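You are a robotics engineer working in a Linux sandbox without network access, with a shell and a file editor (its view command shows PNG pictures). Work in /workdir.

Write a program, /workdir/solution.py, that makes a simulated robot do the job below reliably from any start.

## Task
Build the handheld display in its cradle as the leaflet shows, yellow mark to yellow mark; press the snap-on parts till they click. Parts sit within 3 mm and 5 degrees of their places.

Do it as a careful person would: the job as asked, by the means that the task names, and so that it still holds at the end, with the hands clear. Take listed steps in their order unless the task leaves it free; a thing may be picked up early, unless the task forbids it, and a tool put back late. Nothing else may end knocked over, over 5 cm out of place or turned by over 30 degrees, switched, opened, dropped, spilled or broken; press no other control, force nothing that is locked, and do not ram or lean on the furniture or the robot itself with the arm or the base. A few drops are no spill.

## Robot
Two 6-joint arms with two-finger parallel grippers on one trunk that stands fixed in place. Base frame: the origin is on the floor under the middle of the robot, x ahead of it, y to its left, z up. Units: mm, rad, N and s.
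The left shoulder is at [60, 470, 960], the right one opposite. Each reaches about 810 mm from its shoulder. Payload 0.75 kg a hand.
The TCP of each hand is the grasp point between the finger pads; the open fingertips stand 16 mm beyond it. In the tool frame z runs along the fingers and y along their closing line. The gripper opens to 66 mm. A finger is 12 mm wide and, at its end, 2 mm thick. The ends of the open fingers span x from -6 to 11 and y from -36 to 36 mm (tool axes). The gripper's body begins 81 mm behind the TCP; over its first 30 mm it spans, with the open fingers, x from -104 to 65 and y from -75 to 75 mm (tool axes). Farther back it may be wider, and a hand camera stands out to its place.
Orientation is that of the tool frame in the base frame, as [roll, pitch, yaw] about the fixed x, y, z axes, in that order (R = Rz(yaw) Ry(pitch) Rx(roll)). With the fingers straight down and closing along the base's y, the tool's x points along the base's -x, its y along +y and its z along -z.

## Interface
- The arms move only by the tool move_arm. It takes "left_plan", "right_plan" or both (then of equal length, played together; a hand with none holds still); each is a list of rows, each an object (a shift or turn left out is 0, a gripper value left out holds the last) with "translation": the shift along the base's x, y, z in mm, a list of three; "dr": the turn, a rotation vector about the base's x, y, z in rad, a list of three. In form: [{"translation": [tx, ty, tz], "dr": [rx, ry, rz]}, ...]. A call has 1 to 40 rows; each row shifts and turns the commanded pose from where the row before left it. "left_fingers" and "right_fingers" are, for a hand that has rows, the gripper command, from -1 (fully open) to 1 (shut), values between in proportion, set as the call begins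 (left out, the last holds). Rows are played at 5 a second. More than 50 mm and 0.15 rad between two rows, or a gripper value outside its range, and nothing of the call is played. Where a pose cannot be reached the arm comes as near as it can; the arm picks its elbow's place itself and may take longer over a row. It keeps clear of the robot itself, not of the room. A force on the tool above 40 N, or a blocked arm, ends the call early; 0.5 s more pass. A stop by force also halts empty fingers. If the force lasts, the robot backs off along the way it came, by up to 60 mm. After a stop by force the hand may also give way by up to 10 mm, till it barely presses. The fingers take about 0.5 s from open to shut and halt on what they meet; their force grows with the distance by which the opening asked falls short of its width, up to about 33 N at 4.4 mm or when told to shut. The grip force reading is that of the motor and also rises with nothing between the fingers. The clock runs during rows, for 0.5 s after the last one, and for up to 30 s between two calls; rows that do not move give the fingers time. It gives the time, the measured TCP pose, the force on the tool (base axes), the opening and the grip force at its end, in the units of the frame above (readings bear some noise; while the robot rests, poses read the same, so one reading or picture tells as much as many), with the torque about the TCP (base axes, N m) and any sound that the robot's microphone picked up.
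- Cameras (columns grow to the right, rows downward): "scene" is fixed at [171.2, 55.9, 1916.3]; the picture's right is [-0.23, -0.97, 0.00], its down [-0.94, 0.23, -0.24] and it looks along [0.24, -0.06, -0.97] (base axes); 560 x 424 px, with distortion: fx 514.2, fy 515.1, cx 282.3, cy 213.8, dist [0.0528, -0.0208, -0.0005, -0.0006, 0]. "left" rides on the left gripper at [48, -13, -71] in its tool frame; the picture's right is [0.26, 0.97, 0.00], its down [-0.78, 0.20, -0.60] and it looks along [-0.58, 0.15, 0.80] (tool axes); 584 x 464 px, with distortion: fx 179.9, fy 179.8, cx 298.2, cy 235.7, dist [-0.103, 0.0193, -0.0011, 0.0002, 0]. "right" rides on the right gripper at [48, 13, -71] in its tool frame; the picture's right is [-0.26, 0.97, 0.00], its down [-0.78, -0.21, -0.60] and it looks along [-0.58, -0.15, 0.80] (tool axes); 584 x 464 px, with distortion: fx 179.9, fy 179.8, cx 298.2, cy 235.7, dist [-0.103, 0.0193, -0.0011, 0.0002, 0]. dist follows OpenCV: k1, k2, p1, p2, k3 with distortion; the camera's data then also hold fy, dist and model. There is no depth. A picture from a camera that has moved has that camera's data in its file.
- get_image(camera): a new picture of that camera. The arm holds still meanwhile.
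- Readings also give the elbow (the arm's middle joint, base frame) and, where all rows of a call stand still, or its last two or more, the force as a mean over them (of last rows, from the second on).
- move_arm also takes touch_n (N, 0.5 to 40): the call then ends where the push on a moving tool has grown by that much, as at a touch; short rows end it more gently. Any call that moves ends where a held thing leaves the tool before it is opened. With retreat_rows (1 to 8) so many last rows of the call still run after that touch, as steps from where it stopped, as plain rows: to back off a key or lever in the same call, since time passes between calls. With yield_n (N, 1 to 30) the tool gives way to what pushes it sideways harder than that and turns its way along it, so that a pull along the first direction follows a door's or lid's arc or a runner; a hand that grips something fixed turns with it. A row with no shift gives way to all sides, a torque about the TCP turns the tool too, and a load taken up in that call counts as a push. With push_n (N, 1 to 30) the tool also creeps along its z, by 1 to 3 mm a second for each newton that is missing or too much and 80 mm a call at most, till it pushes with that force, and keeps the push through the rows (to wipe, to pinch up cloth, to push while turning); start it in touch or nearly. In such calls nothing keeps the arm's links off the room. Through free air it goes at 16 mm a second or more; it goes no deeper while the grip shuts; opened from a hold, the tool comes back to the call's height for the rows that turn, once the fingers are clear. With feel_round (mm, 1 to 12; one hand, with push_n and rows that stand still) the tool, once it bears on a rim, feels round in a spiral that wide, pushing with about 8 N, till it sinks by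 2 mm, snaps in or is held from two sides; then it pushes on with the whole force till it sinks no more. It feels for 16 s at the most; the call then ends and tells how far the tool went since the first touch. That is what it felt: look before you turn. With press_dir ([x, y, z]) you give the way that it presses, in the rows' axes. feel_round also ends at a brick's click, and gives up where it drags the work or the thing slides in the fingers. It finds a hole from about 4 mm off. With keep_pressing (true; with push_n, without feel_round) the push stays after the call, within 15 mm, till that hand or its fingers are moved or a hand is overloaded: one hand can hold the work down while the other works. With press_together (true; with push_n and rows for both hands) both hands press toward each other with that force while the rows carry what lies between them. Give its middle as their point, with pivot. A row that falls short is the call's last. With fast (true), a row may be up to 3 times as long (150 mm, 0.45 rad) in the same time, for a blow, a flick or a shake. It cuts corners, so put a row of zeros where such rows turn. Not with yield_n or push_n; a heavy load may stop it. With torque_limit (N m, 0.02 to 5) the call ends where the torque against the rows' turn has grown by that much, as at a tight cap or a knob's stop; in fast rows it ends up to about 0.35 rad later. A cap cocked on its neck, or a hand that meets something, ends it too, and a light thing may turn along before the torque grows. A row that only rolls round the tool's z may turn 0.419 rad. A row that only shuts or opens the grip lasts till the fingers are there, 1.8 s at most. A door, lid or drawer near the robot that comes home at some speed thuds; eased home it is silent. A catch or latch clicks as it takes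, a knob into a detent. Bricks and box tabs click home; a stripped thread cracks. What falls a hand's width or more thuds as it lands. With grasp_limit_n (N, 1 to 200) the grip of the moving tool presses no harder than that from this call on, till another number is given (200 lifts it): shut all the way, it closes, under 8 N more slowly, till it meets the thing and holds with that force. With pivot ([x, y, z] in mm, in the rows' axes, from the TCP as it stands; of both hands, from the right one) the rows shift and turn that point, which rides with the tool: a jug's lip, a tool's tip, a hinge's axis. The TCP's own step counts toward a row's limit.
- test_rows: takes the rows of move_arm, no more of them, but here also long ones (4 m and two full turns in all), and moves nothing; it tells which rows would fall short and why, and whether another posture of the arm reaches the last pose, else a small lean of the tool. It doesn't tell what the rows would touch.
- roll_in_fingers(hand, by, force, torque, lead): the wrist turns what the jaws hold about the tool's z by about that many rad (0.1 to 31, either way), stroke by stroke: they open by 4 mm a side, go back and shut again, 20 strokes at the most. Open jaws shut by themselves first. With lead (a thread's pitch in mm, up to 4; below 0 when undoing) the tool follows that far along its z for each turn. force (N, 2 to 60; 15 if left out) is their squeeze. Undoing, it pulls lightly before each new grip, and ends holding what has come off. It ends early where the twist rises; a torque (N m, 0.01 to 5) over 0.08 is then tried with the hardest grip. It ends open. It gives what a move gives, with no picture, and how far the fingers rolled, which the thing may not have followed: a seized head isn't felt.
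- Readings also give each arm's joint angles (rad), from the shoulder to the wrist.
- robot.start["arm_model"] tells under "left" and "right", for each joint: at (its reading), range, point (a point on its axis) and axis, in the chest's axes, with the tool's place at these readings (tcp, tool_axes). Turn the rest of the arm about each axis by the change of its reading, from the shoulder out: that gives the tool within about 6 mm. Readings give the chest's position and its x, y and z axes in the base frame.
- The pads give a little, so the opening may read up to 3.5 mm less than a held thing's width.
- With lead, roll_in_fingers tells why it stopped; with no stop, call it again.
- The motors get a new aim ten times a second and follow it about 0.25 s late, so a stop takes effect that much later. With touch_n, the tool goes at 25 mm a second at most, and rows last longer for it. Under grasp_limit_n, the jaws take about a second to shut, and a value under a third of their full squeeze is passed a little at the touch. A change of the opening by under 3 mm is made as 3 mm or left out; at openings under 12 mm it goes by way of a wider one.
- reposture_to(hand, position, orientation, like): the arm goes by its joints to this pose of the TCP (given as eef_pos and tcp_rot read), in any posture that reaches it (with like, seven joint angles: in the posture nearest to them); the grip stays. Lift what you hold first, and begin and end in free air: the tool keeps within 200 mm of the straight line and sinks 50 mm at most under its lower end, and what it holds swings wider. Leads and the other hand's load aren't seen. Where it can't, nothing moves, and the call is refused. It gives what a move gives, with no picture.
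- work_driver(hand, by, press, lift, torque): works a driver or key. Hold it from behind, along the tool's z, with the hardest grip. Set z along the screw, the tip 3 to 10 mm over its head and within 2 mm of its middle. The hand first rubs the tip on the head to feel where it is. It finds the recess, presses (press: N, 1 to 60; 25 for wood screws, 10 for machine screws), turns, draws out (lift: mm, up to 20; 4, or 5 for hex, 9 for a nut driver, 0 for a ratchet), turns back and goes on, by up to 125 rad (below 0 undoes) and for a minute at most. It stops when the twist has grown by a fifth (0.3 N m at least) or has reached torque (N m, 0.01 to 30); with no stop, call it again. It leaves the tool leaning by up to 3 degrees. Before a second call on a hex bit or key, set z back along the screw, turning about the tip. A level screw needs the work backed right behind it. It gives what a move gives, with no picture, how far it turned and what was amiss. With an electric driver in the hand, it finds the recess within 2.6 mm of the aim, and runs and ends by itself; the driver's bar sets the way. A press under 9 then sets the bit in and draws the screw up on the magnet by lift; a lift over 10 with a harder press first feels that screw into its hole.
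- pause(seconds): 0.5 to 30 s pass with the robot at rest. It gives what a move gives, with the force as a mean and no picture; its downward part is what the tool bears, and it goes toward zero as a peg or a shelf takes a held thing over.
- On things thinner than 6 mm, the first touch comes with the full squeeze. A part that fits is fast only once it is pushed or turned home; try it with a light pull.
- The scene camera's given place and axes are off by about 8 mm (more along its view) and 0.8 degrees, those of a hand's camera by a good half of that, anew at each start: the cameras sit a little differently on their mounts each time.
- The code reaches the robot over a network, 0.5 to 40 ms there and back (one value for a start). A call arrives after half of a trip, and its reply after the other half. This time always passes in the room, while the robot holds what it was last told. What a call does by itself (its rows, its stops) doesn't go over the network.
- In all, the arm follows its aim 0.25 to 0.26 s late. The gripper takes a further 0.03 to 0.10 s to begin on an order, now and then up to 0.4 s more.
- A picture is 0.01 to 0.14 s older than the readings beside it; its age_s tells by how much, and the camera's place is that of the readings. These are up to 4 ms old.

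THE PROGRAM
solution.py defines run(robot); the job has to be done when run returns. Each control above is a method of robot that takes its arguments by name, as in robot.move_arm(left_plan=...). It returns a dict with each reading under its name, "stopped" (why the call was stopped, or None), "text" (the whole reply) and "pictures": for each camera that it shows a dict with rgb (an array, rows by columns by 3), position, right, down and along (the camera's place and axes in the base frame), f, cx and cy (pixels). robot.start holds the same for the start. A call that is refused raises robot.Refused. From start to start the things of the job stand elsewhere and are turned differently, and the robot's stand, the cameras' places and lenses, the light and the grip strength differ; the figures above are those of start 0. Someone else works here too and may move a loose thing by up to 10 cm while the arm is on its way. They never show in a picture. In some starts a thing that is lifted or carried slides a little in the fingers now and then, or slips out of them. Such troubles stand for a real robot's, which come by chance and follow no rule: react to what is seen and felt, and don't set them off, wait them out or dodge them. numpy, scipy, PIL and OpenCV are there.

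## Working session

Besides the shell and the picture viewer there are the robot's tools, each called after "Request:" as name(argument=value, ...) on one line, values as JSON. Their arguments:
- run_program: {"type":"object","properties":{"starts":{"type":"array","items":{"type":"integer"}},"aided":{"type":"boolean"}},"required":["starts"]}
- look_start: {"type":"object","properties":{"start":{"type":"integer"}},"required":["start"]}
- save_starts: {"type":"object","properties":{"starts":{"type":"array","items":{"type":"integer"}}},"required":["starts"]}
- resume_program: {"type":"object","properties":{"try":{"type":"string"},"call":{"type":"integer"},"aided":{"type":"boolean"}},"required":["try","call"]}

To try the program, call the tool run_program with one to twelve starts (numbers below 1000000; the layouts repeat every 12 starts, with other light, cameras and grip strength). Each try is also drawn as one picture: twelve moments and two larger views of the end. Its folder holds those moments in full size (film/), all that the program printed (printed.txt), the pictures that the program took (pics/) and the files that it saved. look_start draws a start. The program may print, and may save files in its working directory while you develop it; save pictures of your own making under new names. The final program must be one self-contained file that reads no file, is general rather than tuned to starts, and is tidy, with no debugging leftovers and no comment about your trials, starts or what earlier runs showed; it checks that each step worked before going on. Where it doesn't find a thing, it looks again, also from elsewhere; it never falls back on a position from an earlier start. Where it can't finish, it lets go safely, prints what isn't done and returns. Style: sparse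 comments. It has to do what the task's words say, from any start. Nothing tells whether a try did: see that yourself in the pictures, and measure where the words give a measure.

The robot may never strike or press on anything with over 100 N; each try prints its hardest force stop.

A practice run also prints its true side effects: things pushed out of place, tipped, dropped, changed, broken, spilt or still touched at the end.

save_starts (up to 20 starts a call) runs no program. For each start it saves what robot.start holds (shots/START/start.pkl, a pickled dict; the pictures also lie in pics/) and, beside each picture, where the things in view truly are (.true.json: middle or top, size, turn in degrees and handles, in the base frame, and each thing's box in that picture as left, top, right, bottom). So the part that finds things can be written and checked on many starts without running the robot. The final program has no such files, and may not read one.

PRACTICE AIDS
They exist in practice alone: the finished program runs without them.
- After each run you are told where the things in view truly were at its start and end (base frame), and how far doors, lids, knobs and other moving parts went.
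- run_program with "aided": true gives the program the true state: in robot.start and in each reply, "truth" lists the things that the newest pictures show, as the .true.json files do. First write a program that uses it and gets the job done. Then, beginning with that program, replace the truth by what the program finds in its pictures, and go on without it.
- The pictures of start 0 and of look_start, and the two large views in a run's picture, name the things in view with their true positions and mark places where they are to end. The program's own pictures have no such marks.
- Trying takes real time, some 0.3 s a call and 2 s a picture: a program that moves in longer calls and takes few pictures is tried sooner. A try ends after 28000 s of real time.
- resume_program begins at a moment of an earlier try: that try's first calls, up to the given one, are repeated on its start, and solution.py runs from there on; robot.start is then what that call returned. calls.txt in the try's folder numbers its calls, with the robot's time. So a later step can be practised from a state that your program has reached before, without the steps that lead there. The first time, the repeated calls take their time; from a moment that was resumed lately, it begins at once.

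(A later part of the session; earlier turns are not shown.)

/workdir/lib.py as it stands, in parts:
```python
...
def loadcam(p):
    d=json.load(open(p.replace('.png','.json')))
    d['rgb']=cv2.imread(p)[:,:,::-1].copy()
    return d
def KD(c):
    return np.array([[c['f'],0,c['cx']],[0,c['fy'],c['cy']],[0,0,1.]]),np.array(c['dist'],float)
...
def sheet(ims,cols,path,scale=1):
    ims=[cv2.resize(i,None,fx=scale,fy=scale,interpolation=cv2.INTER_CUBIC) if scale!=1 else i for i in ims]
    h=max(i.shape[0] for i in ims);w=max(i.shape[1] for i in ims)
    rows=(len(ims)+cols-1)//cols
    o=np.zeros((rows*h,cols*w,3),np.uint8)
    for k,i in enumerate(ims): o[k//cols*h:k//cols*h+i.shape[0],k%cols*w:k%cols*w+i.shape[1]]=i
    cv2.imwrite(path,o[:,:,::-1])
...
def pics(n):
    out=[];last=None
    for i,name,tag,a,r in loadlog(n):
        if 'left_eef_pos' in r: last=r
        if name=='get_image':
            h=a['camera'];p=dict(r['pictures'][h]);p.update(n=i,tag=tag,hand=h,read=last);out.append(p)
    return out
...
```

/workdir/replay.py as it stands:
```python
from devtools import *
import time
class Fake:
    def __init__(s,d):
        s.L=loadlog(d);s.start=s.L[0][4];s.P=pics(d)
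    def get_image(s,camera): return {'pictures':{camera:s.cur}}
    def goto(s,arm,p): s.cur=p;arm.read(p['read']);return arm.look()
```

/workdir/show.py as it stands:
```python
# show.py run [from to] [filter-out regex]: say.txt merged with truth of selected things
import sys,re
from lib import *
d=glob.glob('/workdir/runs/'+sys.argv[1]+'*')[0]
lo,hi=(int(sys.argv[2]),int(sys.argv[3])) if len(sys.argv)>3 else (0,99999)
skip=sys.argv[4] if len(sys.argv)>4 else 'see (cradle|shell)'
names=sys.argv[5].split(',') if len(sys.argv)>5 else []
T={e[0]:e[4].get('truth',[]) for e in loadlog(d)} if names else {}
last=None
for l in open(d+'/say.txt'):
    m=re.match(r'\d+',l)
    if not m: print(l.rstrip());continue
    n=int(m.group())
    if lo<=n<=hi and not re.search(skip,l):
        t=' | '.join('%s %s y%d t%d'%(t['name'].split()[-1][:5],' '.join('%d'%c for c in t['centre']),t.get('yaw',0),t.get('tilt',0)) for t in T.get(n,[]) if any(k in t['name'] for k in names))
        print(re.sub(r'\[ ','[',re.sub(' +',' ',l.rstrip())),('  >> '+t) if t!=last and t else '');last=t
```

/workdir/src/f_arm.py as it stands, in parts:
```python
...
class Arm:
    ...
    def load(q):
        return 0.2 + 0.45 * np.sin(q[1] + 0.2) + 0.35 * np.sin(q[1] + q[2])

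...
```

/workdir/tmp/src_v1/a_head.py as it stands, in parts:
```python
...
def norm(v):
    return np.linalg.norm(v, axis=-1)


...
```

Request:
run_program(starts=[112,113,114,115], aided=true)

```text
start 112: the program crashed; ended at 993 s after 752 calls; force stops 1, the hardest at 40 N; side effects: none; picture: runs/024_start112/film.png
truly, at the start (base frame, mm): back shell middle [411.0, -209.0, 752.0], turned -76.0 degrees; round speaker middle [517.0, -355.0, 745.0], turned -91.0 degrees; white spacer middle [612.0, -226.0, 752.0], turned -90.0 degrees; white spacer middle [612.0, -278.0, 752.0], turned -90.0 degrees; white spacer middle [612.0, -330.0, 752.0], turned -90.0 degrees; white spacer middle [612.0, -382.0, 752.0], turned -90.0 degrees; circuit board middle [474.0, 340.0, 771.0], turned -86.0 degrees; light guide middle [558.0, 385.0, 758.0], turned -91.0 degrees; diffuser middle [561.0, 293.0, 757.0], turned -88.0 degrees; black screen middle [564.0, 201.0, 758.0], turned -85.0 degrees; battery middle [383.0, -392.0, 745.0], turned -115.0 degrees; backlight frame middle [479.0, 195.0, 763.0], turned -88.0 degrees; steel bezel middle [646.0, 295.0, 756.0], turned -88.0 degrees; front cover middle [543.0, -231.0, 751.0], turned -90.0 degrees; red key cap middle [662.0, -226.0, 752.0], turned -90.0 degrees; yellow key cap middle [662.0, -278.0, 752.0], turned -90.0 degrees
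truly, at the end (base frame, mm): back shell middle [500.0, -11.0, 762.0], turned -90.0 degrees; circuit board middle [499.0, -11.0, 781.0], turned -90.0 degrees; black screen middle [499.0, 9.0, 779.0], turned -89.0 degrees; steel bezel middle [499.0, 9.0, 781.0], turned -89.0 degrees; front cover middle [500.0, -11.0, 775.0], turned -90.0 degrees; red key cap middle [515.0, -38.0, 793.0], turned 59.0 degrees; yellow key cap middle [660.0, -279.0, 752.0], turned -90.0 degrees; green key cap middle [660.0, -331.0, 752.0], turned -90.0 degrees; black wheel cap middle [661.0, -383.0, 754.0], turned -90.0 degrees; display leaflet middle [808.0, -20.0, 873.0], turned -90.0 degrees; peg holder middle [635.0, -305.0, 745.0], turned -90.0 degrees; panel holder middle [561.0, 293.0, 748.0], turned -88.0 degrees
right stopped: stopped in row 2 (right hand): the force on the tool passed its limit at 40 N (the readings are from after the stop); the commanded pose is now the measured one
Traceback (most recent call last):
  File "solution.py", line 1448, in run
    main(job,first)
    ~~~~^^^^^^^^^^^
  File "solution.py", line 1452, in main
    save(job,k);job.fit(STEPS[k])
                ~~~~~~~^^^^^^^^^^
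  File "solution.py", line 1358, in fit
    thing = next(t for t in self.things if t.kind == step.kind and not t.parent)
StopIteration

start 113: the program ran to its end; ended at 1286 s after 958 calls; force stops 4, the hardest at 41 N; side effects: none; picture: runs/024_start113/film.png
truly, at the start (base frame, mm): back shell middle [443.0, -231.0, 752.0], turned -78.0 degrees; round speaker middle [434.0, -431.0, 745.0], turned -93.0 degrees; white spacer middle [614.0, -255.0, 752.0], turned -74.0 degrees; white spacer middle [628.0, -305.0, 752.0], turned -74.0 degrees; white spacer middle [643.0, -355.0, 752.0], turned -74.0 degrees; white spacer middle [658.0, -405.0, 752.0], turned -74.0 degrees; circuit board middle [350.0, 302.0, 771.0], turned -88.0 degrees; light guide middle [436.0, 343.0, 758.0], turned -93.0 degrees; diffuser middle [435.0, 251.0, 757.0], turned -90.0 degrees; black screen middle [434.0, 159.0, 758.0], turned -87.0 degrees; battery middle [329.0, -398.0, 745.0], turned -119.0 degrees; backlight frame middle [349.0, 157.0, 763.0], turned -90.0 degrees; steel bezel middle [520.0, 250.0, 756.0], turned -90.0 degrees; front cover middle [535.0, -235.0, 751.0], turned -88.0 degrees; red key cap middle [662.0, -241.0, 752.0], turned -74.0 degrees; yellow key cap middle [676.0, -291.0, 752.0], turned -74.0 degrees
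truly, at the end (base frame, mm): back shell middle [500.0, -10.0, 762.0], turned -90.0 degrees; circuit board middle [500.0, -11.0, 781.0], turned -90.0 degrees; black screen middle [500.0, 9.0, 779.0], turned -88.0 degrees; steel bezel middle [500.0, 9.0, 779.0], turned -88.0 degrees; front cover middle [500.0, -10.0, 775.0], turned -90.0 degrees; red key cap middle [516.0, -38.0, 793.0], turned -53.0 degrees; yellow key cap middle [500.0, -38.0, 793.0], turned -97.0 degrees; green key cap middle [484.0, -38.0, 793.0], turned -100.0 degrees; black wheel cap middle [702.0, -391.0, 754.0], turned -74.0 degrees; panel holder middle [435.0, 251.0, 748.0], turned -90.0 degrees; display leaflet middle [787.0, 53.0, 873.0], turned -81.0 degrees; peg holder middle [657.0, -323.0, 745.0], turned -75.0 degrees
right stopped: stopped in row 2 (right hand): the force on the tool passed its limit at 40 N (the readings are from after the stop); the commanded pose is now the measured one
right stopped: stopped in row 2 (right hand): the force on the tool passed its limit at 41 N (the readings are from after the stop); the commanded pose is now the measured one
right stopped: stopped in row 2 (right hand): the force on the tool passed its limit at 40 N (the readings are from after the stop); the commanded pose is now the measured one
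right stopped: stopped in row 2 (right hand): the force on the tool passed its limit at 40 N (the readings are from after the stop); the commanded pose is now the measured one

start 114: the program crashed; ended at 1306 s after 959 calls; force stops 2, the hardest at 40 N; side effects: unit green key is still touched; picture: runs/024_start114/film.png
truly, at the start (base frame, mm): back shell middle [423.0, -239.0, 752.0], turned -105.0 degrees; round speaker middle [503.0, -394.0, 745.0], turned -77.0 degrees; white spacer middle [620.0, -227.0, 752.0], turned -88.0 degrees; white spacer middle [621.0, -279.0, 752.0], turned -88.0 degrees; white spacer middle [622.0, -331.0, 752.0], turned -88.0 degrees; white spacer middle [624.0, -383.0, 752.0], turned -88.0 degrees; circuit board middle [432.0, 341.0, 771.0], turned -65.0 degrees; light guide middle [494.0, 413.0, 758.0], turned -70.0 degrees; diffuser middle [530.0, 329.0, 757.0], turned -67.0 degrees; black screen middle [567.0, 244.0, 758.0], turned -64.0 degrees; battery middle [444.0, -396.0, 745.0], turned -76.0 degrees; backlight frame middle [490.0, 208.0, 763.0], turned -67.0 degrees; steel bezel middle [608.0, 362.0, 756.0], turned -67.0 degrees; front cover middle [525.0, -284.0, 751.0], turned -94.0 degrees; red key cap middle [670.0, -226.0, 752.0], turned -88.0 degrees; yellow key cap middle [671.0, -278.0, 752.0], turned -88.0 degrees
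truly, at the end (base frame, mm): back shell middle [501.0, -10.0, 762.0], turned -90.0 degrees; circuit board middle [500.0, -10.0, 781.0], turned -90.0 degrees; black screen middle [500.0, 10.0, 779.0], turned -88.0 degrees; steel bezel middle [500.0, 10.0, 779.0], turned -87.0 degrees; front cover middle [501.0, -10.0, 775.0], turned -89.0 degrees; red key cap middle [516.0, -37.0, 793.0], turned -81.0 degrees; yellow key cap middle [500.0, -37.0, 793.0], turned -134.0 degrees; green key cap middle [490.0, -35.0, 804.0], turned 101.0 degrees; black wheel cap middle [675.0, -383.0, 754.0], turned -88.0 degrees; panel holder middle [530.0, 328.0, 748.0], turned -67.0 degrees; peg holder middle [648.0, -306.0, 745.0], turned -89.0 degrees; display leaflet middle [820.0, -17.0, 873.0], turned -91.0 degrees
right stopped: stopped in row 2 (right hand): the force on the tool passed its limit at 40 N (the readings are from after the stop); the commanded pose is now the measured one
right stopped: stopped in row 2 (right hand): the force on the tool passed its limit at 40 N (the readings are from after the stop); the commanded pose is now the measured one
right stopped: stopped in row 5 (right hand): the held thing left the tool; the commanded pose is now the measured one
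Traceback (most recent call last):
  File "solution.py", line 1448, in run
    main(job,first)
    ~~~~^^^^^^^^^^^
  File "solution.py", line 1452, in main
    save(job,k);job.fit(STEPS[k])
                ~~~~~~~^^^^^^^^^^
  File "solution.py", line 1368, in fit
    self.put(arm, step, thing, putting - taking)
    ~~~~~~~~^^^^^^^^^^^^^^^^^^^^^^^^^^^^^^^^^^^^
  File "solution.py", line 1332, in put
    raise Trouble("the %s does not go in" % thing.kind)
<run_path>.Trouble: the green cap does not go in

start 115: the program crashed; ended at 360 s after 223 calls; force stops 0; side effects: unit shell is still touched; unit speaker is still touched; picture: runs/024_start115/film.png
truly, at the start (base frame, mm): back shell middle [341.0, -216.0, 752.0], turned -102.0 degrees; round speaker middle [490.0, -365.0, 745.0], turned -57.0 degrees; white spacer middle [608.0, -382.0, 752.0], turned -93.0 degrees; circuit board middle [453.0, 327.0, 771.0], turned -87.0 degrees; light guide middle [537.0, 370.0, 758.0], turned -92.0 degrees; diffuser middle [538.0, 278.0, 757.0], turned -89.0 degrees; black screen middle [539.0, 186.0, 758.0], turned -86.0 degrees; battery middle [405.0, -356.0, 745.0], turned -64.0 degrees; backlight frame middle [454.0, 182.0, 763.0], turned -89.0 degrees; steel bezel middle [623.0, 279.0, 756.0], turned -89.0 degrees; front cover middle [520.0, -218.0, 751.0], turned -96.0 degrees; yellow key cap middle [663.0, -280.0, 752.0], turned -93.0 degrees; green key cap middle [660.0, -332.0, 752.0], turned -93.0 degrees; black wheel cap middle [658.0, -384.0, 754.0], turned -93.0 degrees; tare key middle [409.0, -852.0, 791.0], slid to -0.0 (shut 0.0, open 2.0); bench scale middle [335.0, -910.0, 778.0], turned 90.0 degrees
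truly, at the end (base frame, mm): back shell middle [500.0, -9.0, 762.0], turned -90.0 degrees; round speaker middle [500.0, -38.0, 760.0], turned -28.0 degrees; white spacer middle [608.0, -382.0, 752.0], turned -93.0 degrees; circuit board middle [453.0, 327.0, 771.0], turned -87.0 degrees; light guide middle [537.0, 370.0, 758.0], turned -92.0 degrees; diffuser middle [538.0, 278.0, 757.0], turned -89.0 degrees; black screen middle [539.0, 186.0, 758.0], turned -86.0 degrees; battery middle [405.0, -356.0, 745.0], turned -64.0 degrees; backlight frame middle [454.0, 182.0, 763.0], turned -89.0 degrees; steel bezel middle [623.0, 279.0, 756.0], turned -89.0 degrees; front cover middle [520.0, -218.0, 751.0], turned -96.0 degrees; yellow key cap middle [663.0, -280.0, 752.0], turned -93.0 degrees; green key cap middle [660.0, -332.0, 752.0], turned -93.0 degrees; black wheel cap middle [658.0, -384.0, 754.0], turned -93.0 degrees; peg holder middle [637.0, -305.0, 745.0], turned -93.0 degrees; display leaflet middle [813.0, -17.0, 873.0], turned -87.0 degrees
truly, parts that move: tare key slides from 0 (shut) to 2 (open) mm: -0 at the start, -0 to -0 on the way, -0 at the end
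Traceback (most recent call last):
  File "solution.py", line 1448, in run
    main(job,first)
    ~~~~^^^^^^^^^^^
  File "solution.py", line 1452, in main
    save(job,k);job.fit(STEPS[k])
                ~~~~~~~^^^^^^^^^^
  File "solution.py", line 1368, in fit
    self.put(arm, step, thing, putting - taking)
    ~~~~~~~~^^^^^^^^^^^^^^^^^^^^^^^^^^^^^^^^^^^^
  File "solution.py", line 1332, in put
    raise Trouble("the %s does not go in" % thing.kind)
<run_path>.Trouble: the speaker does not go in
```

```bash
cd /workdir; grep -h "TEXT" runs/024_*/say.txt | cut -c1-200; grep CHECK runs/024_start112/say.txt | paste -sd' '; N=$(grep "CHECKPOINT 12p" runs/024_start112/say.txt | cut -d' ' -f1); python3 show.py 024_start112 $N $((N+32)) 'see (cradle|shell|board)' bezel,frame,screen
```

```text
608    TEXT ['heard: snap']
677    TEXT ['heard: snap']
740    TEXT ['heard: snap']
629    TEXT ['heard: snap']
632    TEXT ['heard: snap']
698    TEXT ['heard: snap']
764    TEXT ['heard: snap']
830    TEXT ['heard: snap']
892    TEXT ['heard: snap']
594    TEXT ['heard: snap, snap']
664    TEXT ['heard: snap']
723    TEXT ['heard: snap']
786    TEXT ['heard: snap']
866    TEXT ['heard: thud']
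46 CHECKPOINT 0 88 CHECKPOINT 1 126 CHECKPOINT 2 164 CHECKPOINT 3 208 CHECKPOINT 4 256 CHECKPOINT 5 297 CHECKPOINT 6 341 CHECKPOINT 7 387 CHECKPOINT 8 429 CHECKPOINT 9 472 CHECKPOINT 10 509 CHECKPOINT 11 552 CHECKPOINT 12 591 CHECKPOINT 12p 616 CHECKPOINT 13 663 CHECKPOINT 13p 685 CHECKPOINT 14 729 CHECKPOINT 14p 752 CHECKPOINT 15
591 see frame NO 0.00 n0 s0 [0. 0. 0. 0. 0. 0.]   >> scree 499 8 782 y-87 t3 | frame 500 9 776 y-90 t0 | bezel 500 9 782 y-89 t1
591 see bezel OK 0.73 n224 s1 [-0.5 0.2 1.2 -0.7 -0.4 2.8] 
591 left [-0.2 0.1 0.8 -0.2 -0.1 1.1] 
591 CHECKPOINT 12p 
594 see frame NO 0.00 n0 s0 [0. 0. 0. 0. 0. 0.] 
594 see bezel OK 0.73 n203 s2 [0. -0.1 0.8 -1.9 -1.4 3. ] 
594 nudge [1.3 -0.9 17. ] F [-10.5 8.1 1.1] 
595 nudge [-2. 1.4 11.2] F [7. -4.4 -0.1] 
596 nudge [1.3 -0.9 15.2] F [-10.9 8.6 1.4] 
597 nudge [-0.4 0.3 11.7] F [5.1 -4. 0.9] 
598 nudge [-0.4 0.3 11.1] F [-1.5 1.7 1.1] 
599 nudge [0.3 -0.2 11. ] F [3.4 -2.8 2.5] 
600 nudge [-0.1 -0.1 10. ] F [2.7 -2.2 2. ] 
601 nudge [0.3 -0.1 8.9] F [1.5 -1.1 2. ] 
602 nudge [-0. 0.1 7.1] F [-2.5 0.8 5. ]   >> scree 498 8 782 y-87 t3 | frame 500 9 776 y-90 t0 | bezel 500 9 782 y-90 t1
602 touch [-0.2 0.1 2.4] 
603 press 4 [0.6 -0.5 -0.7] F [2.1 -1.1 8.4]   >> scree 499 8 782 y-87 t2 | frame 500 9 776 y-89 t0 | bezel 500 9 782 y-89 t1
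604 press 8 [0.5 -0.6 -1.2] F [9.1 -5.7 14. ]   >> scree 499 7 781 y-87 t2 | frame 500 8 776 y-89 t0 | bezel 500 9 782 y-89 t1
605 press 12 [0.3 -0.6 -1.4] F [6.5 -4.8 16.3]   >> scree 498 7 781 y-87 t2 | frame 500 8 776 y-89 t0 | bezel 500 9 782 y-89 t1
606 press 16 [0.2 -0.6 -1.7] F [3. -2.5 20.1]   >> scree 498 7 781 y-86 t2 | frame 499 9 775 y-89 t1 | bezel 499 9 781 y-89 t1
607 press 20 [-0.1 -0.2 -2.2] F [2.5 -3.4 23.5]   >> scree 498 8 781 y-87 t0 | frame 499 9 775 y-89 t1 | bezel 499 9 781 y-89 t0
608 TEXT ['heard: snap']   >> scree 497 8 781 y-87 t1 | frame 499 9 774 y-89 t0 | bezel 499 10 780 y-89 t1
608 press 24 [-0.6 0.1 -3.3] F [8.3 -7.1 28. ] 
609 press 28 [-0.6 0.2 -3.5] F [10.4 -7.5 30.2]   >> scree 497 8 781 y-87 t1 | frame 499 10 774 y-89 t0 | bezel 499 10 780 y-89 t1
610 press 32 [-0.6 0.3 -3.7] F [8.8 -5.4 32.4]   >> scree 497 9 781 y-86 t1 | frame 499 10 774 y-89 t0 | bezel 499 10 780 y-89 t1
611 press 36 [-0.8 0.7 -3.7] F [8.2 -6.5 34.8]   >> scree 497 9 781 y-87 t1 | frame 499 10 774 y-89 t1 | bezel 499 10 780 y-89 t1
612 pressed False [-1.4 0.3 0.5]   >> scree 500 10 779 y-89 t0 | frame 500 10 775 y-89 t0 | bezel 500 10 781 y-89 t0
616 see frame NO 0.00 n0 s0 [0. 0. 0. 0. 0. 0.] 
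616 see bezel OK 0.74 n224 s1 [-0.7 0.1 0.1 -0.4 -0.5 2.3] 
616 CHECKPOINT 13 
616 cover right [30. 180. 180.] 
623 see cover OK 0.71 n394 s1 [-1.5 1.4 -0.6 -1.1 -2.5 -1.6] 
```

```bash
cd /workdir; ls tmp pics | head -60; ls runs | head -30; sed -n 1,40p exp1.py | head -60
```

```text
pics:

tmp:
a.png
b.png
battery.png
bezel.png
board.png
c.png
cams8.pkl
cams_cover.pkl
cap.png
cm.pkl
cover.png
cradle.png
d.png
fingers.png
frame.png
knob.png
layouts.pkl
meanfinger.png
screen.png
shell.pkl
shell.png
small.png
spacer.png
speaker.png
src_v1
002_start1
003_start0
004_start0
005_start0
007_start4
008_start4
009_start4
009_start5
010_start108
010_start109
011_start108
011_start109
012_start108
013_start108
014_start108
014_start109
014_start110
014_start111
015_start108
015_start109
015_start110
016_start108
016_start109
016_start110
017_start108
017_start109
018_start108
018_start109
019_start108
020_start108
import numpy as np
from scipy.spatial.transform import Rotation as Rot
def Rm(rpy): return Rot.from_euler('xyz',rpy).as_matrix()
DOWN=np.diag([-1.,1,-1])
def toolR(az,tilt):
    # az: direction (deg) of the side on which the hand camera stands; tilt>0: fingers lean toward that side
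    return Rot.from_euler('z',az+180,degrees=True).as_matrix()@Rot.from_euler('y',tilt,degrees=True).as_matrix()@DOWN
def run(robot):
    robot=Log(robot)
    S={'r':robot.start}
    def pose(h): return np.array(S['r'][h+'_eef_pos']),Rm(S['r'][h+'_tcp_rot'])
    C={h:pose(h) for h in('left','right')}
    def goto(h,p,R,hold=0,**k):
        p0,R0=C[h]
        d=np.array(p)-p0; w=Rot.from_matrix(R@R0.T).as_rotvec()
        n=int(max(np.linalg.norm(d)/30,np.linalg.norm(w)/0.1))+1
        r=robot.move_arm(**{h+'_plan':[{'translation':(d/n).tolist(),'dr':(w/n).tolist()}]*n+[{}]*hold},**k)
        S['r']=r; C[h]=(np.array(p,float),R)
        p1,R1=pose(h)
        print(h,'goal',np.round(p,1),'err',np.round(p1-p,1),np.round(np.degrees(Rot.from_matrix(R1@R.T).as_rotvec()),2),r['stopped'],r['clock'],r[h+'_contact_force'],'REACH' if 'reach' in r['text'] else '')
        return r
    goto('left',[350,300,950],toolR(-130,10))
    goto('right',[400,-300,950],toolR(180,0))
    goto('right',[400,-300,950],toolR(100,20))
    R=toolR(90,25)
    p=np.array([480,-60,850.])
    goto('right',p,R)
    for k in range(2): goto('right',p,R)
    for ax in range(3):
        for sg in (1,-1):
            for k in range(7):
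                p[ax]+=sg*1.0
                goto('right',p,R)
    for k in range(3):
        p[0]+=10; goto('right',p,R)
    for k in range(3):
        p[0]-=10; goto('right',p,R,hold=3)
```

```bash
cd /workdir; python3 - <<'E'
from replay import *
# find pictures in which the leaflet is large
best=[]
for d in ['002_start1','003_start0','004_start0','005_start0','007_start4','008_start4','009_start4','009_start5']:
    try: P=pics('runs/'+d)
    except Exception as e: print(d,e);continue
    for p in P:
        pos=np.array(p['position']);al=np.array(p['along']);v=np.array([810,0,873])-pos
        if p['rgb'].shape[1]==584 and al@v/np.linalg.norm(v)>.75: best.append((np.linalg.norm(v),d,p['n'],pos.round()))
best.sort(key=lambda b:b[0]);print(best[:10])
E
```

```text
002_start1 [Errno 2] No such file or directory: 'runs/002_start1/log.pkl'
003_start0 [Errno 2] No such file or directory: 'runs/003_start0/log.pkl'
[(np.float64(433.9943202393321), '005_start0', 32, array([380.,  42., 827.])), (np.float64(530.8688538612903), '005_start0', 116, array([419., 353., 811.])), (np.float64(556.5244379180486), '008_start4', 134, array([432., 408., 881.])), (np.float64(569.5677220489237), '005_start0', 113, array([319., 282., 813.])), (np.float64(648.5128988694057), '005_start0', 110, array([235., 296., 821.])), (np.float64(722.0399504182577), '005_start0', 107, array([265., 471., 823.]))]
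```

```bash
cd /workdir; ls runs/002_start1/pics runs/003_start0/pics | head -50; python3 - <<'E'
from lib import *
for d in ['002_start1','003_start0']:
    for f in sorted(glob.glob('runs/%s/pics/*.json'%d)):
        if 'true' in f or 'scene' in f: continue
        c=json.load(open(f));print(f,np.round(c['position']),np.round(c['along'],2))
E
```

```text
runs/002_start1/pics:
000_left.json
000_left.png
000_right.json
000_right.png
000_scene.json
000_scene.png

runs/003_start0/pics:
000_left.json
000_left.png
000_right.json
000_right.png
000_scene.json
000_scene.png
002_left.json
002_left.png
004_left.json
004_left.png
007_left.json
007_left.png
009_left.json
009_left.png
014_right.json
014_right.png
016_right.json
016_right.png
018_right.json
018_right.png
021_scene.json
021_scene.png
runs/002_start1/pics/000_left.json [ 291.   92. 1089.] [ 0.57  0.16 -0.81]
runs/002_start1/pics/000_right.json [ 265. -720. 1077.] [ 0.56 -0.13 -0.82]
runs/003_start0/pics/000_left.json [ 295.   74. 1101.] [ 0.57  0.16 -0.81]
runs/003_start0/pics/000_right.json [ 256. -732. 1145.] [ 0.56 -0.13 -0.82]
runs/003_start0/pics/002_left.json [626. 197. 985.] [ 0.95  0.14 -0.28]
runs/003_start0/pics/004_left.json [592. 204. 862.] [ 0.94  0.16 -0.29]
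runs/003_start0/pics/007_left.json [602. 108. 912.] [ 0.97  0.15 -0.2 ]
runs/003_start0/pics/009_left.json [601. 109. 907.] [ 0.97  0.15 -0.21]
runs/003_start0/pics/014_right.json [ 556. -132.  999.] [ 0.89 -0.16 -0.44]
runs/003_start0/pics/016_right.json [ 564. -116.  966.] [ 0.91 -0.16 -0.38]
runs/003_start0/pics/018_right.json [ 565. -114.  964.] [ 0.91 -0.16 -0.38]
```

```bash
cd /workdir; python3 - <<'E'
from lib import *
ims=[]
for n in ('009_left','016_right'):
    c=loadcam('runs/003_start0/pics/%s.png'%n);K,D=KD(c)
    K2=K.copy();K2[:2,:2]*=3;K2[:2,2]=(750,560)
    m=cv2.initUndistortRectifyMap(K,D,None,K2,(1500,800),cv2.CV_32FC1)
    ims.append(cv2.remap(c['rgb'],*m,cv2.INTER_CUBIC))
sheet(ims,1,'tmp/a.png')
E
```

```text
(no output)
```

View /workdir/tmp/a.png

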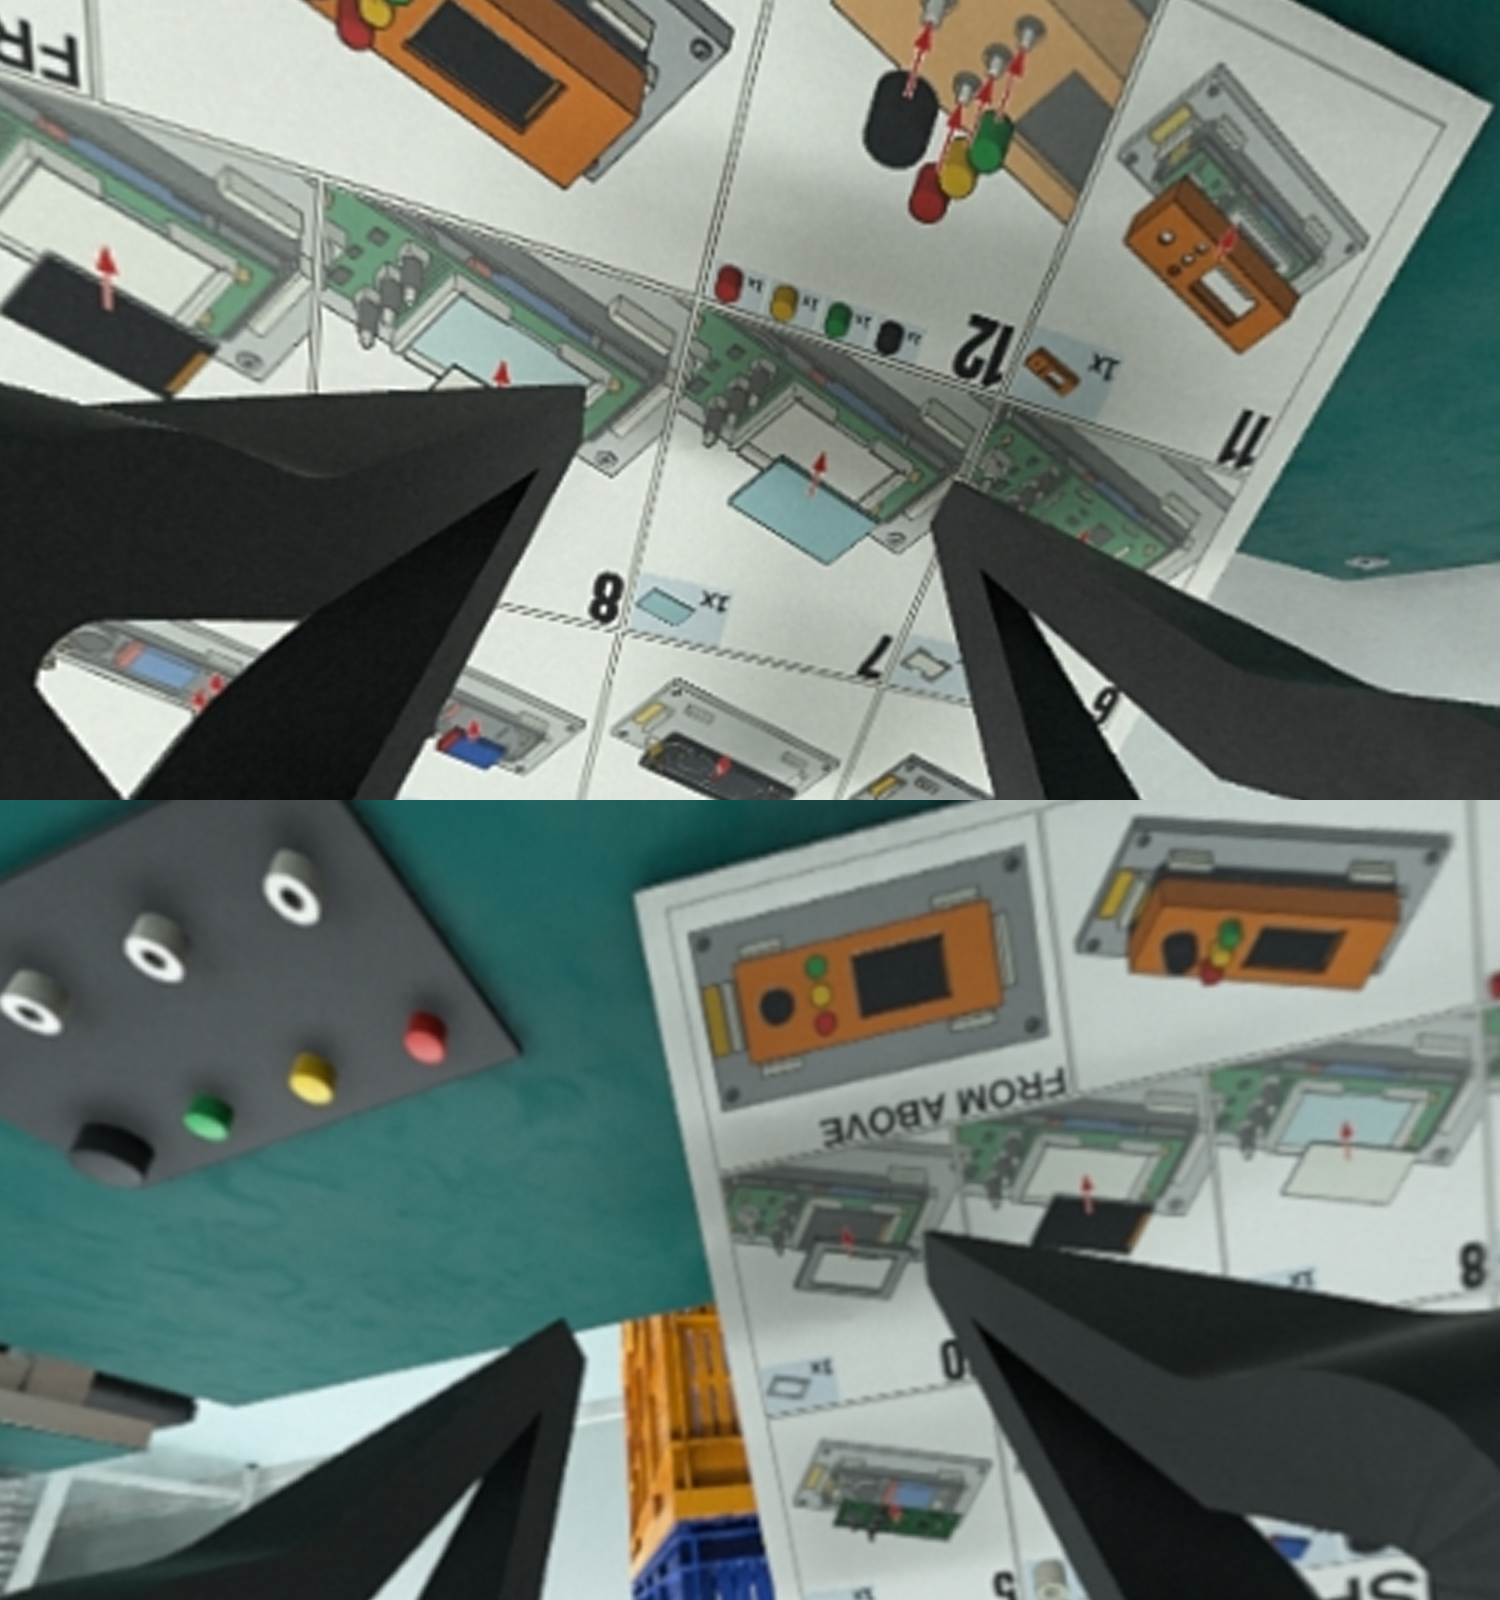

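```bash
cd /workdir; for s in 112 113 114; do echo == $s; N=$(grep "CHECKPOINT 9$" runs/024_start$s/say.txt | cut -d' ' -f1); M=$(grep "CHECKPOINT 12$" runs/024_start$s/say.txt | cut -d' ' -f1); python3 show.py 024_start$s $N $M 'see |nudge|CHECK|grip|hover' guide,diffuser,frame,screen | sed 's/ | [a-z]* [0-9]* [1-4][0-9][0-9] 75[78] y-[0-9]* t0//g; s/>> [a-z]* [0-9]* [1-4][0-9][0-9] 75[78] y-[0-9]* t0 |/>>/' | cut -c1-170; done
```

```text
== 112
429 left [-0.3 -0. 0.1 0.1 0.1 -22. ]   >> frame 500 9 776 y-91 t0
429 light guide left [30. 180. 0.] 
462 slide [-1.1 3.1 4.2] F [3.4 -2.1 9.5]   >> guide 503 11 783 y-91 t6 | frame 501 8 776 y-91 t0
463 slide [-0.9 3.5 3.8] F [6.2 -2.3 9.3]   >> guide 503 11 783 y-91 t7 | frame 501 8 776 y-91 t0
464 slide [-0.3 3.6 3.3] F [5.9 -1.8 9.4]   >> guide 504 10 783 y-90 t8 | frame 501 8 776 y-91 t0
465 slide [2. -0.3 1.2] F [3.3 -2.1 2.4]   >> guide 500 8 781 y-91 t8 | frame 500 8 776 y-92 t1
467 down [1.7 -0.7 3.1 78. 83.4 32.6]   >> guide 499 8 780 y-91 t8 | frame 499 9 778 y-91 t6
472 left [0. 0.1 0. 0. 0. 1.2]   >> guide 500 9 777 y-92 t0 | frame 500 9 776 y-92 t0
472 diffuser left [30. 180. 0.] 
499 slide [2.3 -1.8 0.5] F [-8.8 7.2 6.5]   >> guide 500 8 777 y-92 t0 | diffu 498 7 783 y-91 t6 | frame 500 8 776 y-92 t0
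500 slide [2.3 -1.6 0.5] F [-8.7 6.5 5.8]   >> guide 500 8 777 y-92 t0 | diffu 498 7 783 y-91 t5 | frame 500 8 776 y-92 t0
501 slide [2.5 -0.3 0.4] F [-11.9 6.9 5. ]   >> guide 501 8 777 y-93 t1 | diffu 499 7 783 y-91 t5 | frame 501 8 776 y-92 t1
502 slide [2.2 0.5 0.2] F [-12.5 6.2 4.7]   >> guide 502 8 777 y-92 t1 | diffu 500 7 783 y-92 t5 | frame 502 9 776 y-92 t1
504 down [1.4 -1.7 3.5 -73.6 -64.4 -0.4]   >> guide 502 8 777 y-92 t1 | diffu 500 8 783 y-92 t5 | frame 502 9 776 y-92 t1
509 left [0. -0.1 0.1 -0. 0. -0.8]   >> guide 501 8 777 y-92 t0 | diffu 501 9 779 y-92 t0 | frame 501 9 776 y-92 t0
509 screen left [30. 0. 0.] 
542 slide [-0.7 1.7 -0.7] F [0.7 -2.2 8.8]   >> guide 502 8 777 y-91 t1 | diffu 501 8 779 y-92 t1 | scree 503 9 784 y-92 t5 | frame 501 9 776 y-91 t1
543 slide [-0.5 1.9 -0.9] F [2.7 -2.5 9.8]   >> guide 502 8 777 y-91 t1 | diffu 501 8 779 y-92 t1 | scree 503 9 784 y-92 t5 | frame 501 8 776 y-91 t1
544 slide [-0.3 1.8 -1.2] F [3.2 -0.5 10.1]   >> guide 502 8 777 y-91 t2 | diffu 501 8 779 y-91 t2 | scree 502 9 783 y-91 t5 | frame 501 8 776 y-91 t2
545 slide [0. 1.6 -2.1] F [6.4 -2.2 9.5]   >> guide 501 8 777 y-90 t5 | diffu 501 8 779 y-90 t5 | scree 502 8 782 y-91 t5 | frame 501 8 776 y-90 t5
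547 down [-0.2 0.6 0.5 70. 42.2 -10. ]   >> guide 501 8 777 y-89 t5 | diffu 501 8 779 y-90 t5 | scree 502 8 782 y-91 t5 | frame 501 8 776 y-89 t5
552 left [0.4 -1.8 0.1 0. -0.1 37.3]   >> guide 499 9 777 y-89 t0 | diffu 499 9 779 y-89 t0 | scree 498 9 782 y-87 t3 | frame 499 9 776 y-89 t0
552 bezel left [30. 180. 0.] 
== 113
447 left [0.1 0.3 0.1 -0. 0.6 -11.6]   >> frame 501 9 776 y-91 t0
447 light guide left [30. 180. 0.] 
487 slide [-0.7 1.7 -1.2] F [-0.5 -1.3 7.9]   >> guide 502 10 779 y-91 t5 | frame 502 10 776 y-90 t0
488 slide [-0.4 1.6 -2. ] F [3.6 -2.6 8.2]   >> guide 502 10 778 y-91 t5 | frame 501 10 776 y-91 t1
489 slide [-0.1 1.8 -2.4] F [5.7 -3.3 7. ]   >> guide 502 9 778 y-90 t5 | frame 501 10 776 y-90 t1
490 slide [0.5 0.9 -4.5] F [4.7 -3.7 7.4]   >> guide 501 9 777 y-91 t4 | frame 500 9 776 y-91 t4
492 down [0.4 0.3 -1.3 90.5 43.9 20. ]   >> guide 501 9 777 y-90 t4 | frame 500 9 776 y-90 t4
497 left [0. 0.2 0. -0. 0. 1.4]   >> guide 501 9 777 y-91 t0 | frame 500 9 776 y-91 t0
497 diffuser left [30. 180. 0.] 
528 slide [2.9 0. 0.4] F [10.2 -7.1 5.9]   >> guide 502 9 777 y-92 t2 | diffu 500 7 783 y-91 t5 | frame 501 9 776 y-92 t2
529 slide [2.8 0.2 0.4] F [1.6 -2.3 4.9]   >> guide 502 9 777 y-92 t2 | diffu 500 7 783 y-91 t5 | frame 502 9 776 y-92 t2
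530 slide [1.9 0.4 0.6] F [-2.8 -0.1 3.3]   >> guide 502 9 777 y-92 t3 | diffu 501 8 783 y-91 t5 | frame 502 10 776 y-92 t3
531 slide [1.1 0.5 0.6] F [-4.9 0.7 3.7]   >> guide 502 10 777 y-91 t3 | diffu 501 9 783 y-91 t5 | frame 502 10 777 y-91 t3
533 down [-3.9 2.5 5.6 -94.1 -75.2 -10. ]   >> guide 502 11 779 y-92 t5 | diffu 504 13 784 y-91 t6 | frame 501 11 778 y-91 t5
538 left [0. 0. 0. -0. -0. 1.2]   >> guide 501 11 777 y-91 t0 | diffu 501 10 779 y-91 t0 | frame 501 10 776 y-91 t0
538 screen left [30. 0. 0.] 
567 slide [-0.4 1.7 0.5] F [-7.6 5. 6.9]   >> guide 502 10 777 y-90 t1 | diffu 501 9 779 y-90 t1 | scree 502 11 785 y-91 t5 | frame 501 9 776 y-90 t1
568 slide [-0.3 1.8 0.5] F [0.9 -0.4 6. ] 
569 slide [0.4 1.5 0.4] F [0.5 3.2 7.5]   >> guide 502 9 777 y-89 t1 | diffu 501 9 779 y-89 t1 | scree 502 10 785 y-91 t5 | frame 501 9 776 y-89 t1
570 slide [1.5 1.2 -0.5] F [5. -0.4 7.7]   >> guide 501 9 777 y-88 t3 | diffu 501 8 779 y-88 t3 | scree 501 9 784 y-91 t5 | frame 501 9 776 y-88 t3
572 down [-0.4 0. 2.2 77.6 38.1 -37.5]   >> guide 502 9 777 y-87 t3 | diffu 501 8 779 y-87 t3 | scree 501 9 784 y-90 t5 | frame 501 8 776 y-87 t3
577 left [-0.3 -0.2 -0. -0.2 0.2 3.1]   >> guide 499 10 777 y-88 t0 | diffu 499 9 779 y-87 t0 | scree 499 9 781 y-88 t0 | frame 499 9 776 y-88 t0
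577 bezel left [30. 180. 0.] 
== 114
418 left [0.3 0.2 0. 0. 0.3 8.8]   >> frame 500 9 776 y-89 t0
418 light guide left [30. 180. 0.] 
448 slide [-1.2 0.5 -1.9] F [-4.9 4.6 3.9]   >> guide 500 10 779 y-89 t6 | frame 500 10 778 y-89 t5
449 slide [0.7 0.1 -1.9] F [4.6 -2.3 3.4]   >> guide 499 8 779 y-89 t6 | frame 500 9 778 y-89 t5
450 slide [0.8 0. -2.1] F [-1.6 2.8 3.5] 
451 slide [1.1 0. -2.2] F [3.6 0.8 4.7]   >> guide 499 8 779 y-89 t6 | frame 500 8 778 y-89 t6
453 down [1. -0.3 0.9 86.6 61. 21.6]   >> guide 499 8 779 y-88 t6 | frame 500 8 778 y-89 t6
458 left [-0. -0. -0. 0. 0. -0.4]   >> guide 500 9 777 y-89 t0 | frame 500 9 776 y-88 t0
458 diffuser left [30. 180. 0.] 
489 slide [3.2 -1.4 -0.3] F [8. -2.9 7.8]   >> guide 501 8 777 y-89 t1 | diffu 499 6 782 y-88 t5 | frame 500 8 776 y-88 t0
490 slide [3.1 -1.2 -0.2] F [0. -1. 7.8]   >> guide 501 8 777 y-89 t1 | diffu 499 6 782 y-88 t5 | frame 500 8 776 y-88 t1
491 slide [3. -1. -0.1] F [-6.4 3.9 7.3]   >> guide 501 8 777 y-89 t1 | diffu 499 7 782 y-88 t5 | frame 501 9 776 y-88 t1
492 slide [1.6 -0.6 -0.2] F [-11.1 6.4 6.6]   >> guide 501 9 777 y-88 t1 | diffu 500 8 782 y-89 t5 | frame 501 10 776 y-88 t1
494 down [1.5 -1.2 3.4 -71.3 -64.8 -19.6]   >> guide 502 10 777 y-88 t2 | diffu 500 8 782 y-89 t5 | frame 501 10 776 y-88 t2
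499 left [0. -0.1 -0. -0. -0.1 -2.4]   >> guide 501 9 777 y-88 t0 | diffu 500 10 779 y-88 t0 | frame 501 9 776 y-88 t0
499 screen left [30. 0. 0.] 
529 slide [-0.1 2.8 -0.5] F [9.9 -7.3 6.5]   >> guide 501 8 777 y-87 t1 | scree 503 9 783 y-87 t5 | frame 501 9 776 y-87 t1
530 slide [-0.1 2.9 -0.6] F [10.9 -8.2 6.2]   >> guide 501 8 777 y-87 t2 | scree 503 9 783 y-87 t5 | frame 501 9 776 y-87 t2
531 slide [0.1 3. -0.6] F [10.1 -5.7 7. ] 
532 slide [0.7 2.5 -0.7] F [11.7 -4.9 7.3]   >> guide 501 8 777 y-87 t2 | scree 503 9 783 y-87 t5 | frame 501 8 776 y-87 t2
534 down [0.3 2.3 1.6 71.4 33. 1.4]   >> guide 501 8 777 y-87 t2 | diffu 500 8 779 y-87 t2 | scree 503 8 783 y-87 t5 | frame 500 8 776 y-87 t2
539 left [-0.4 -0.3 -0.1 0.2 -0. 5.4]   >> guide 499 9 777 y-87 t0 | diffu 499 9 779 y-87 t0 | scree 499 9 781 y-87 t0 | frame 499 9 776 y-87 t0
539 bezel left [30. 180. 0.] 
```

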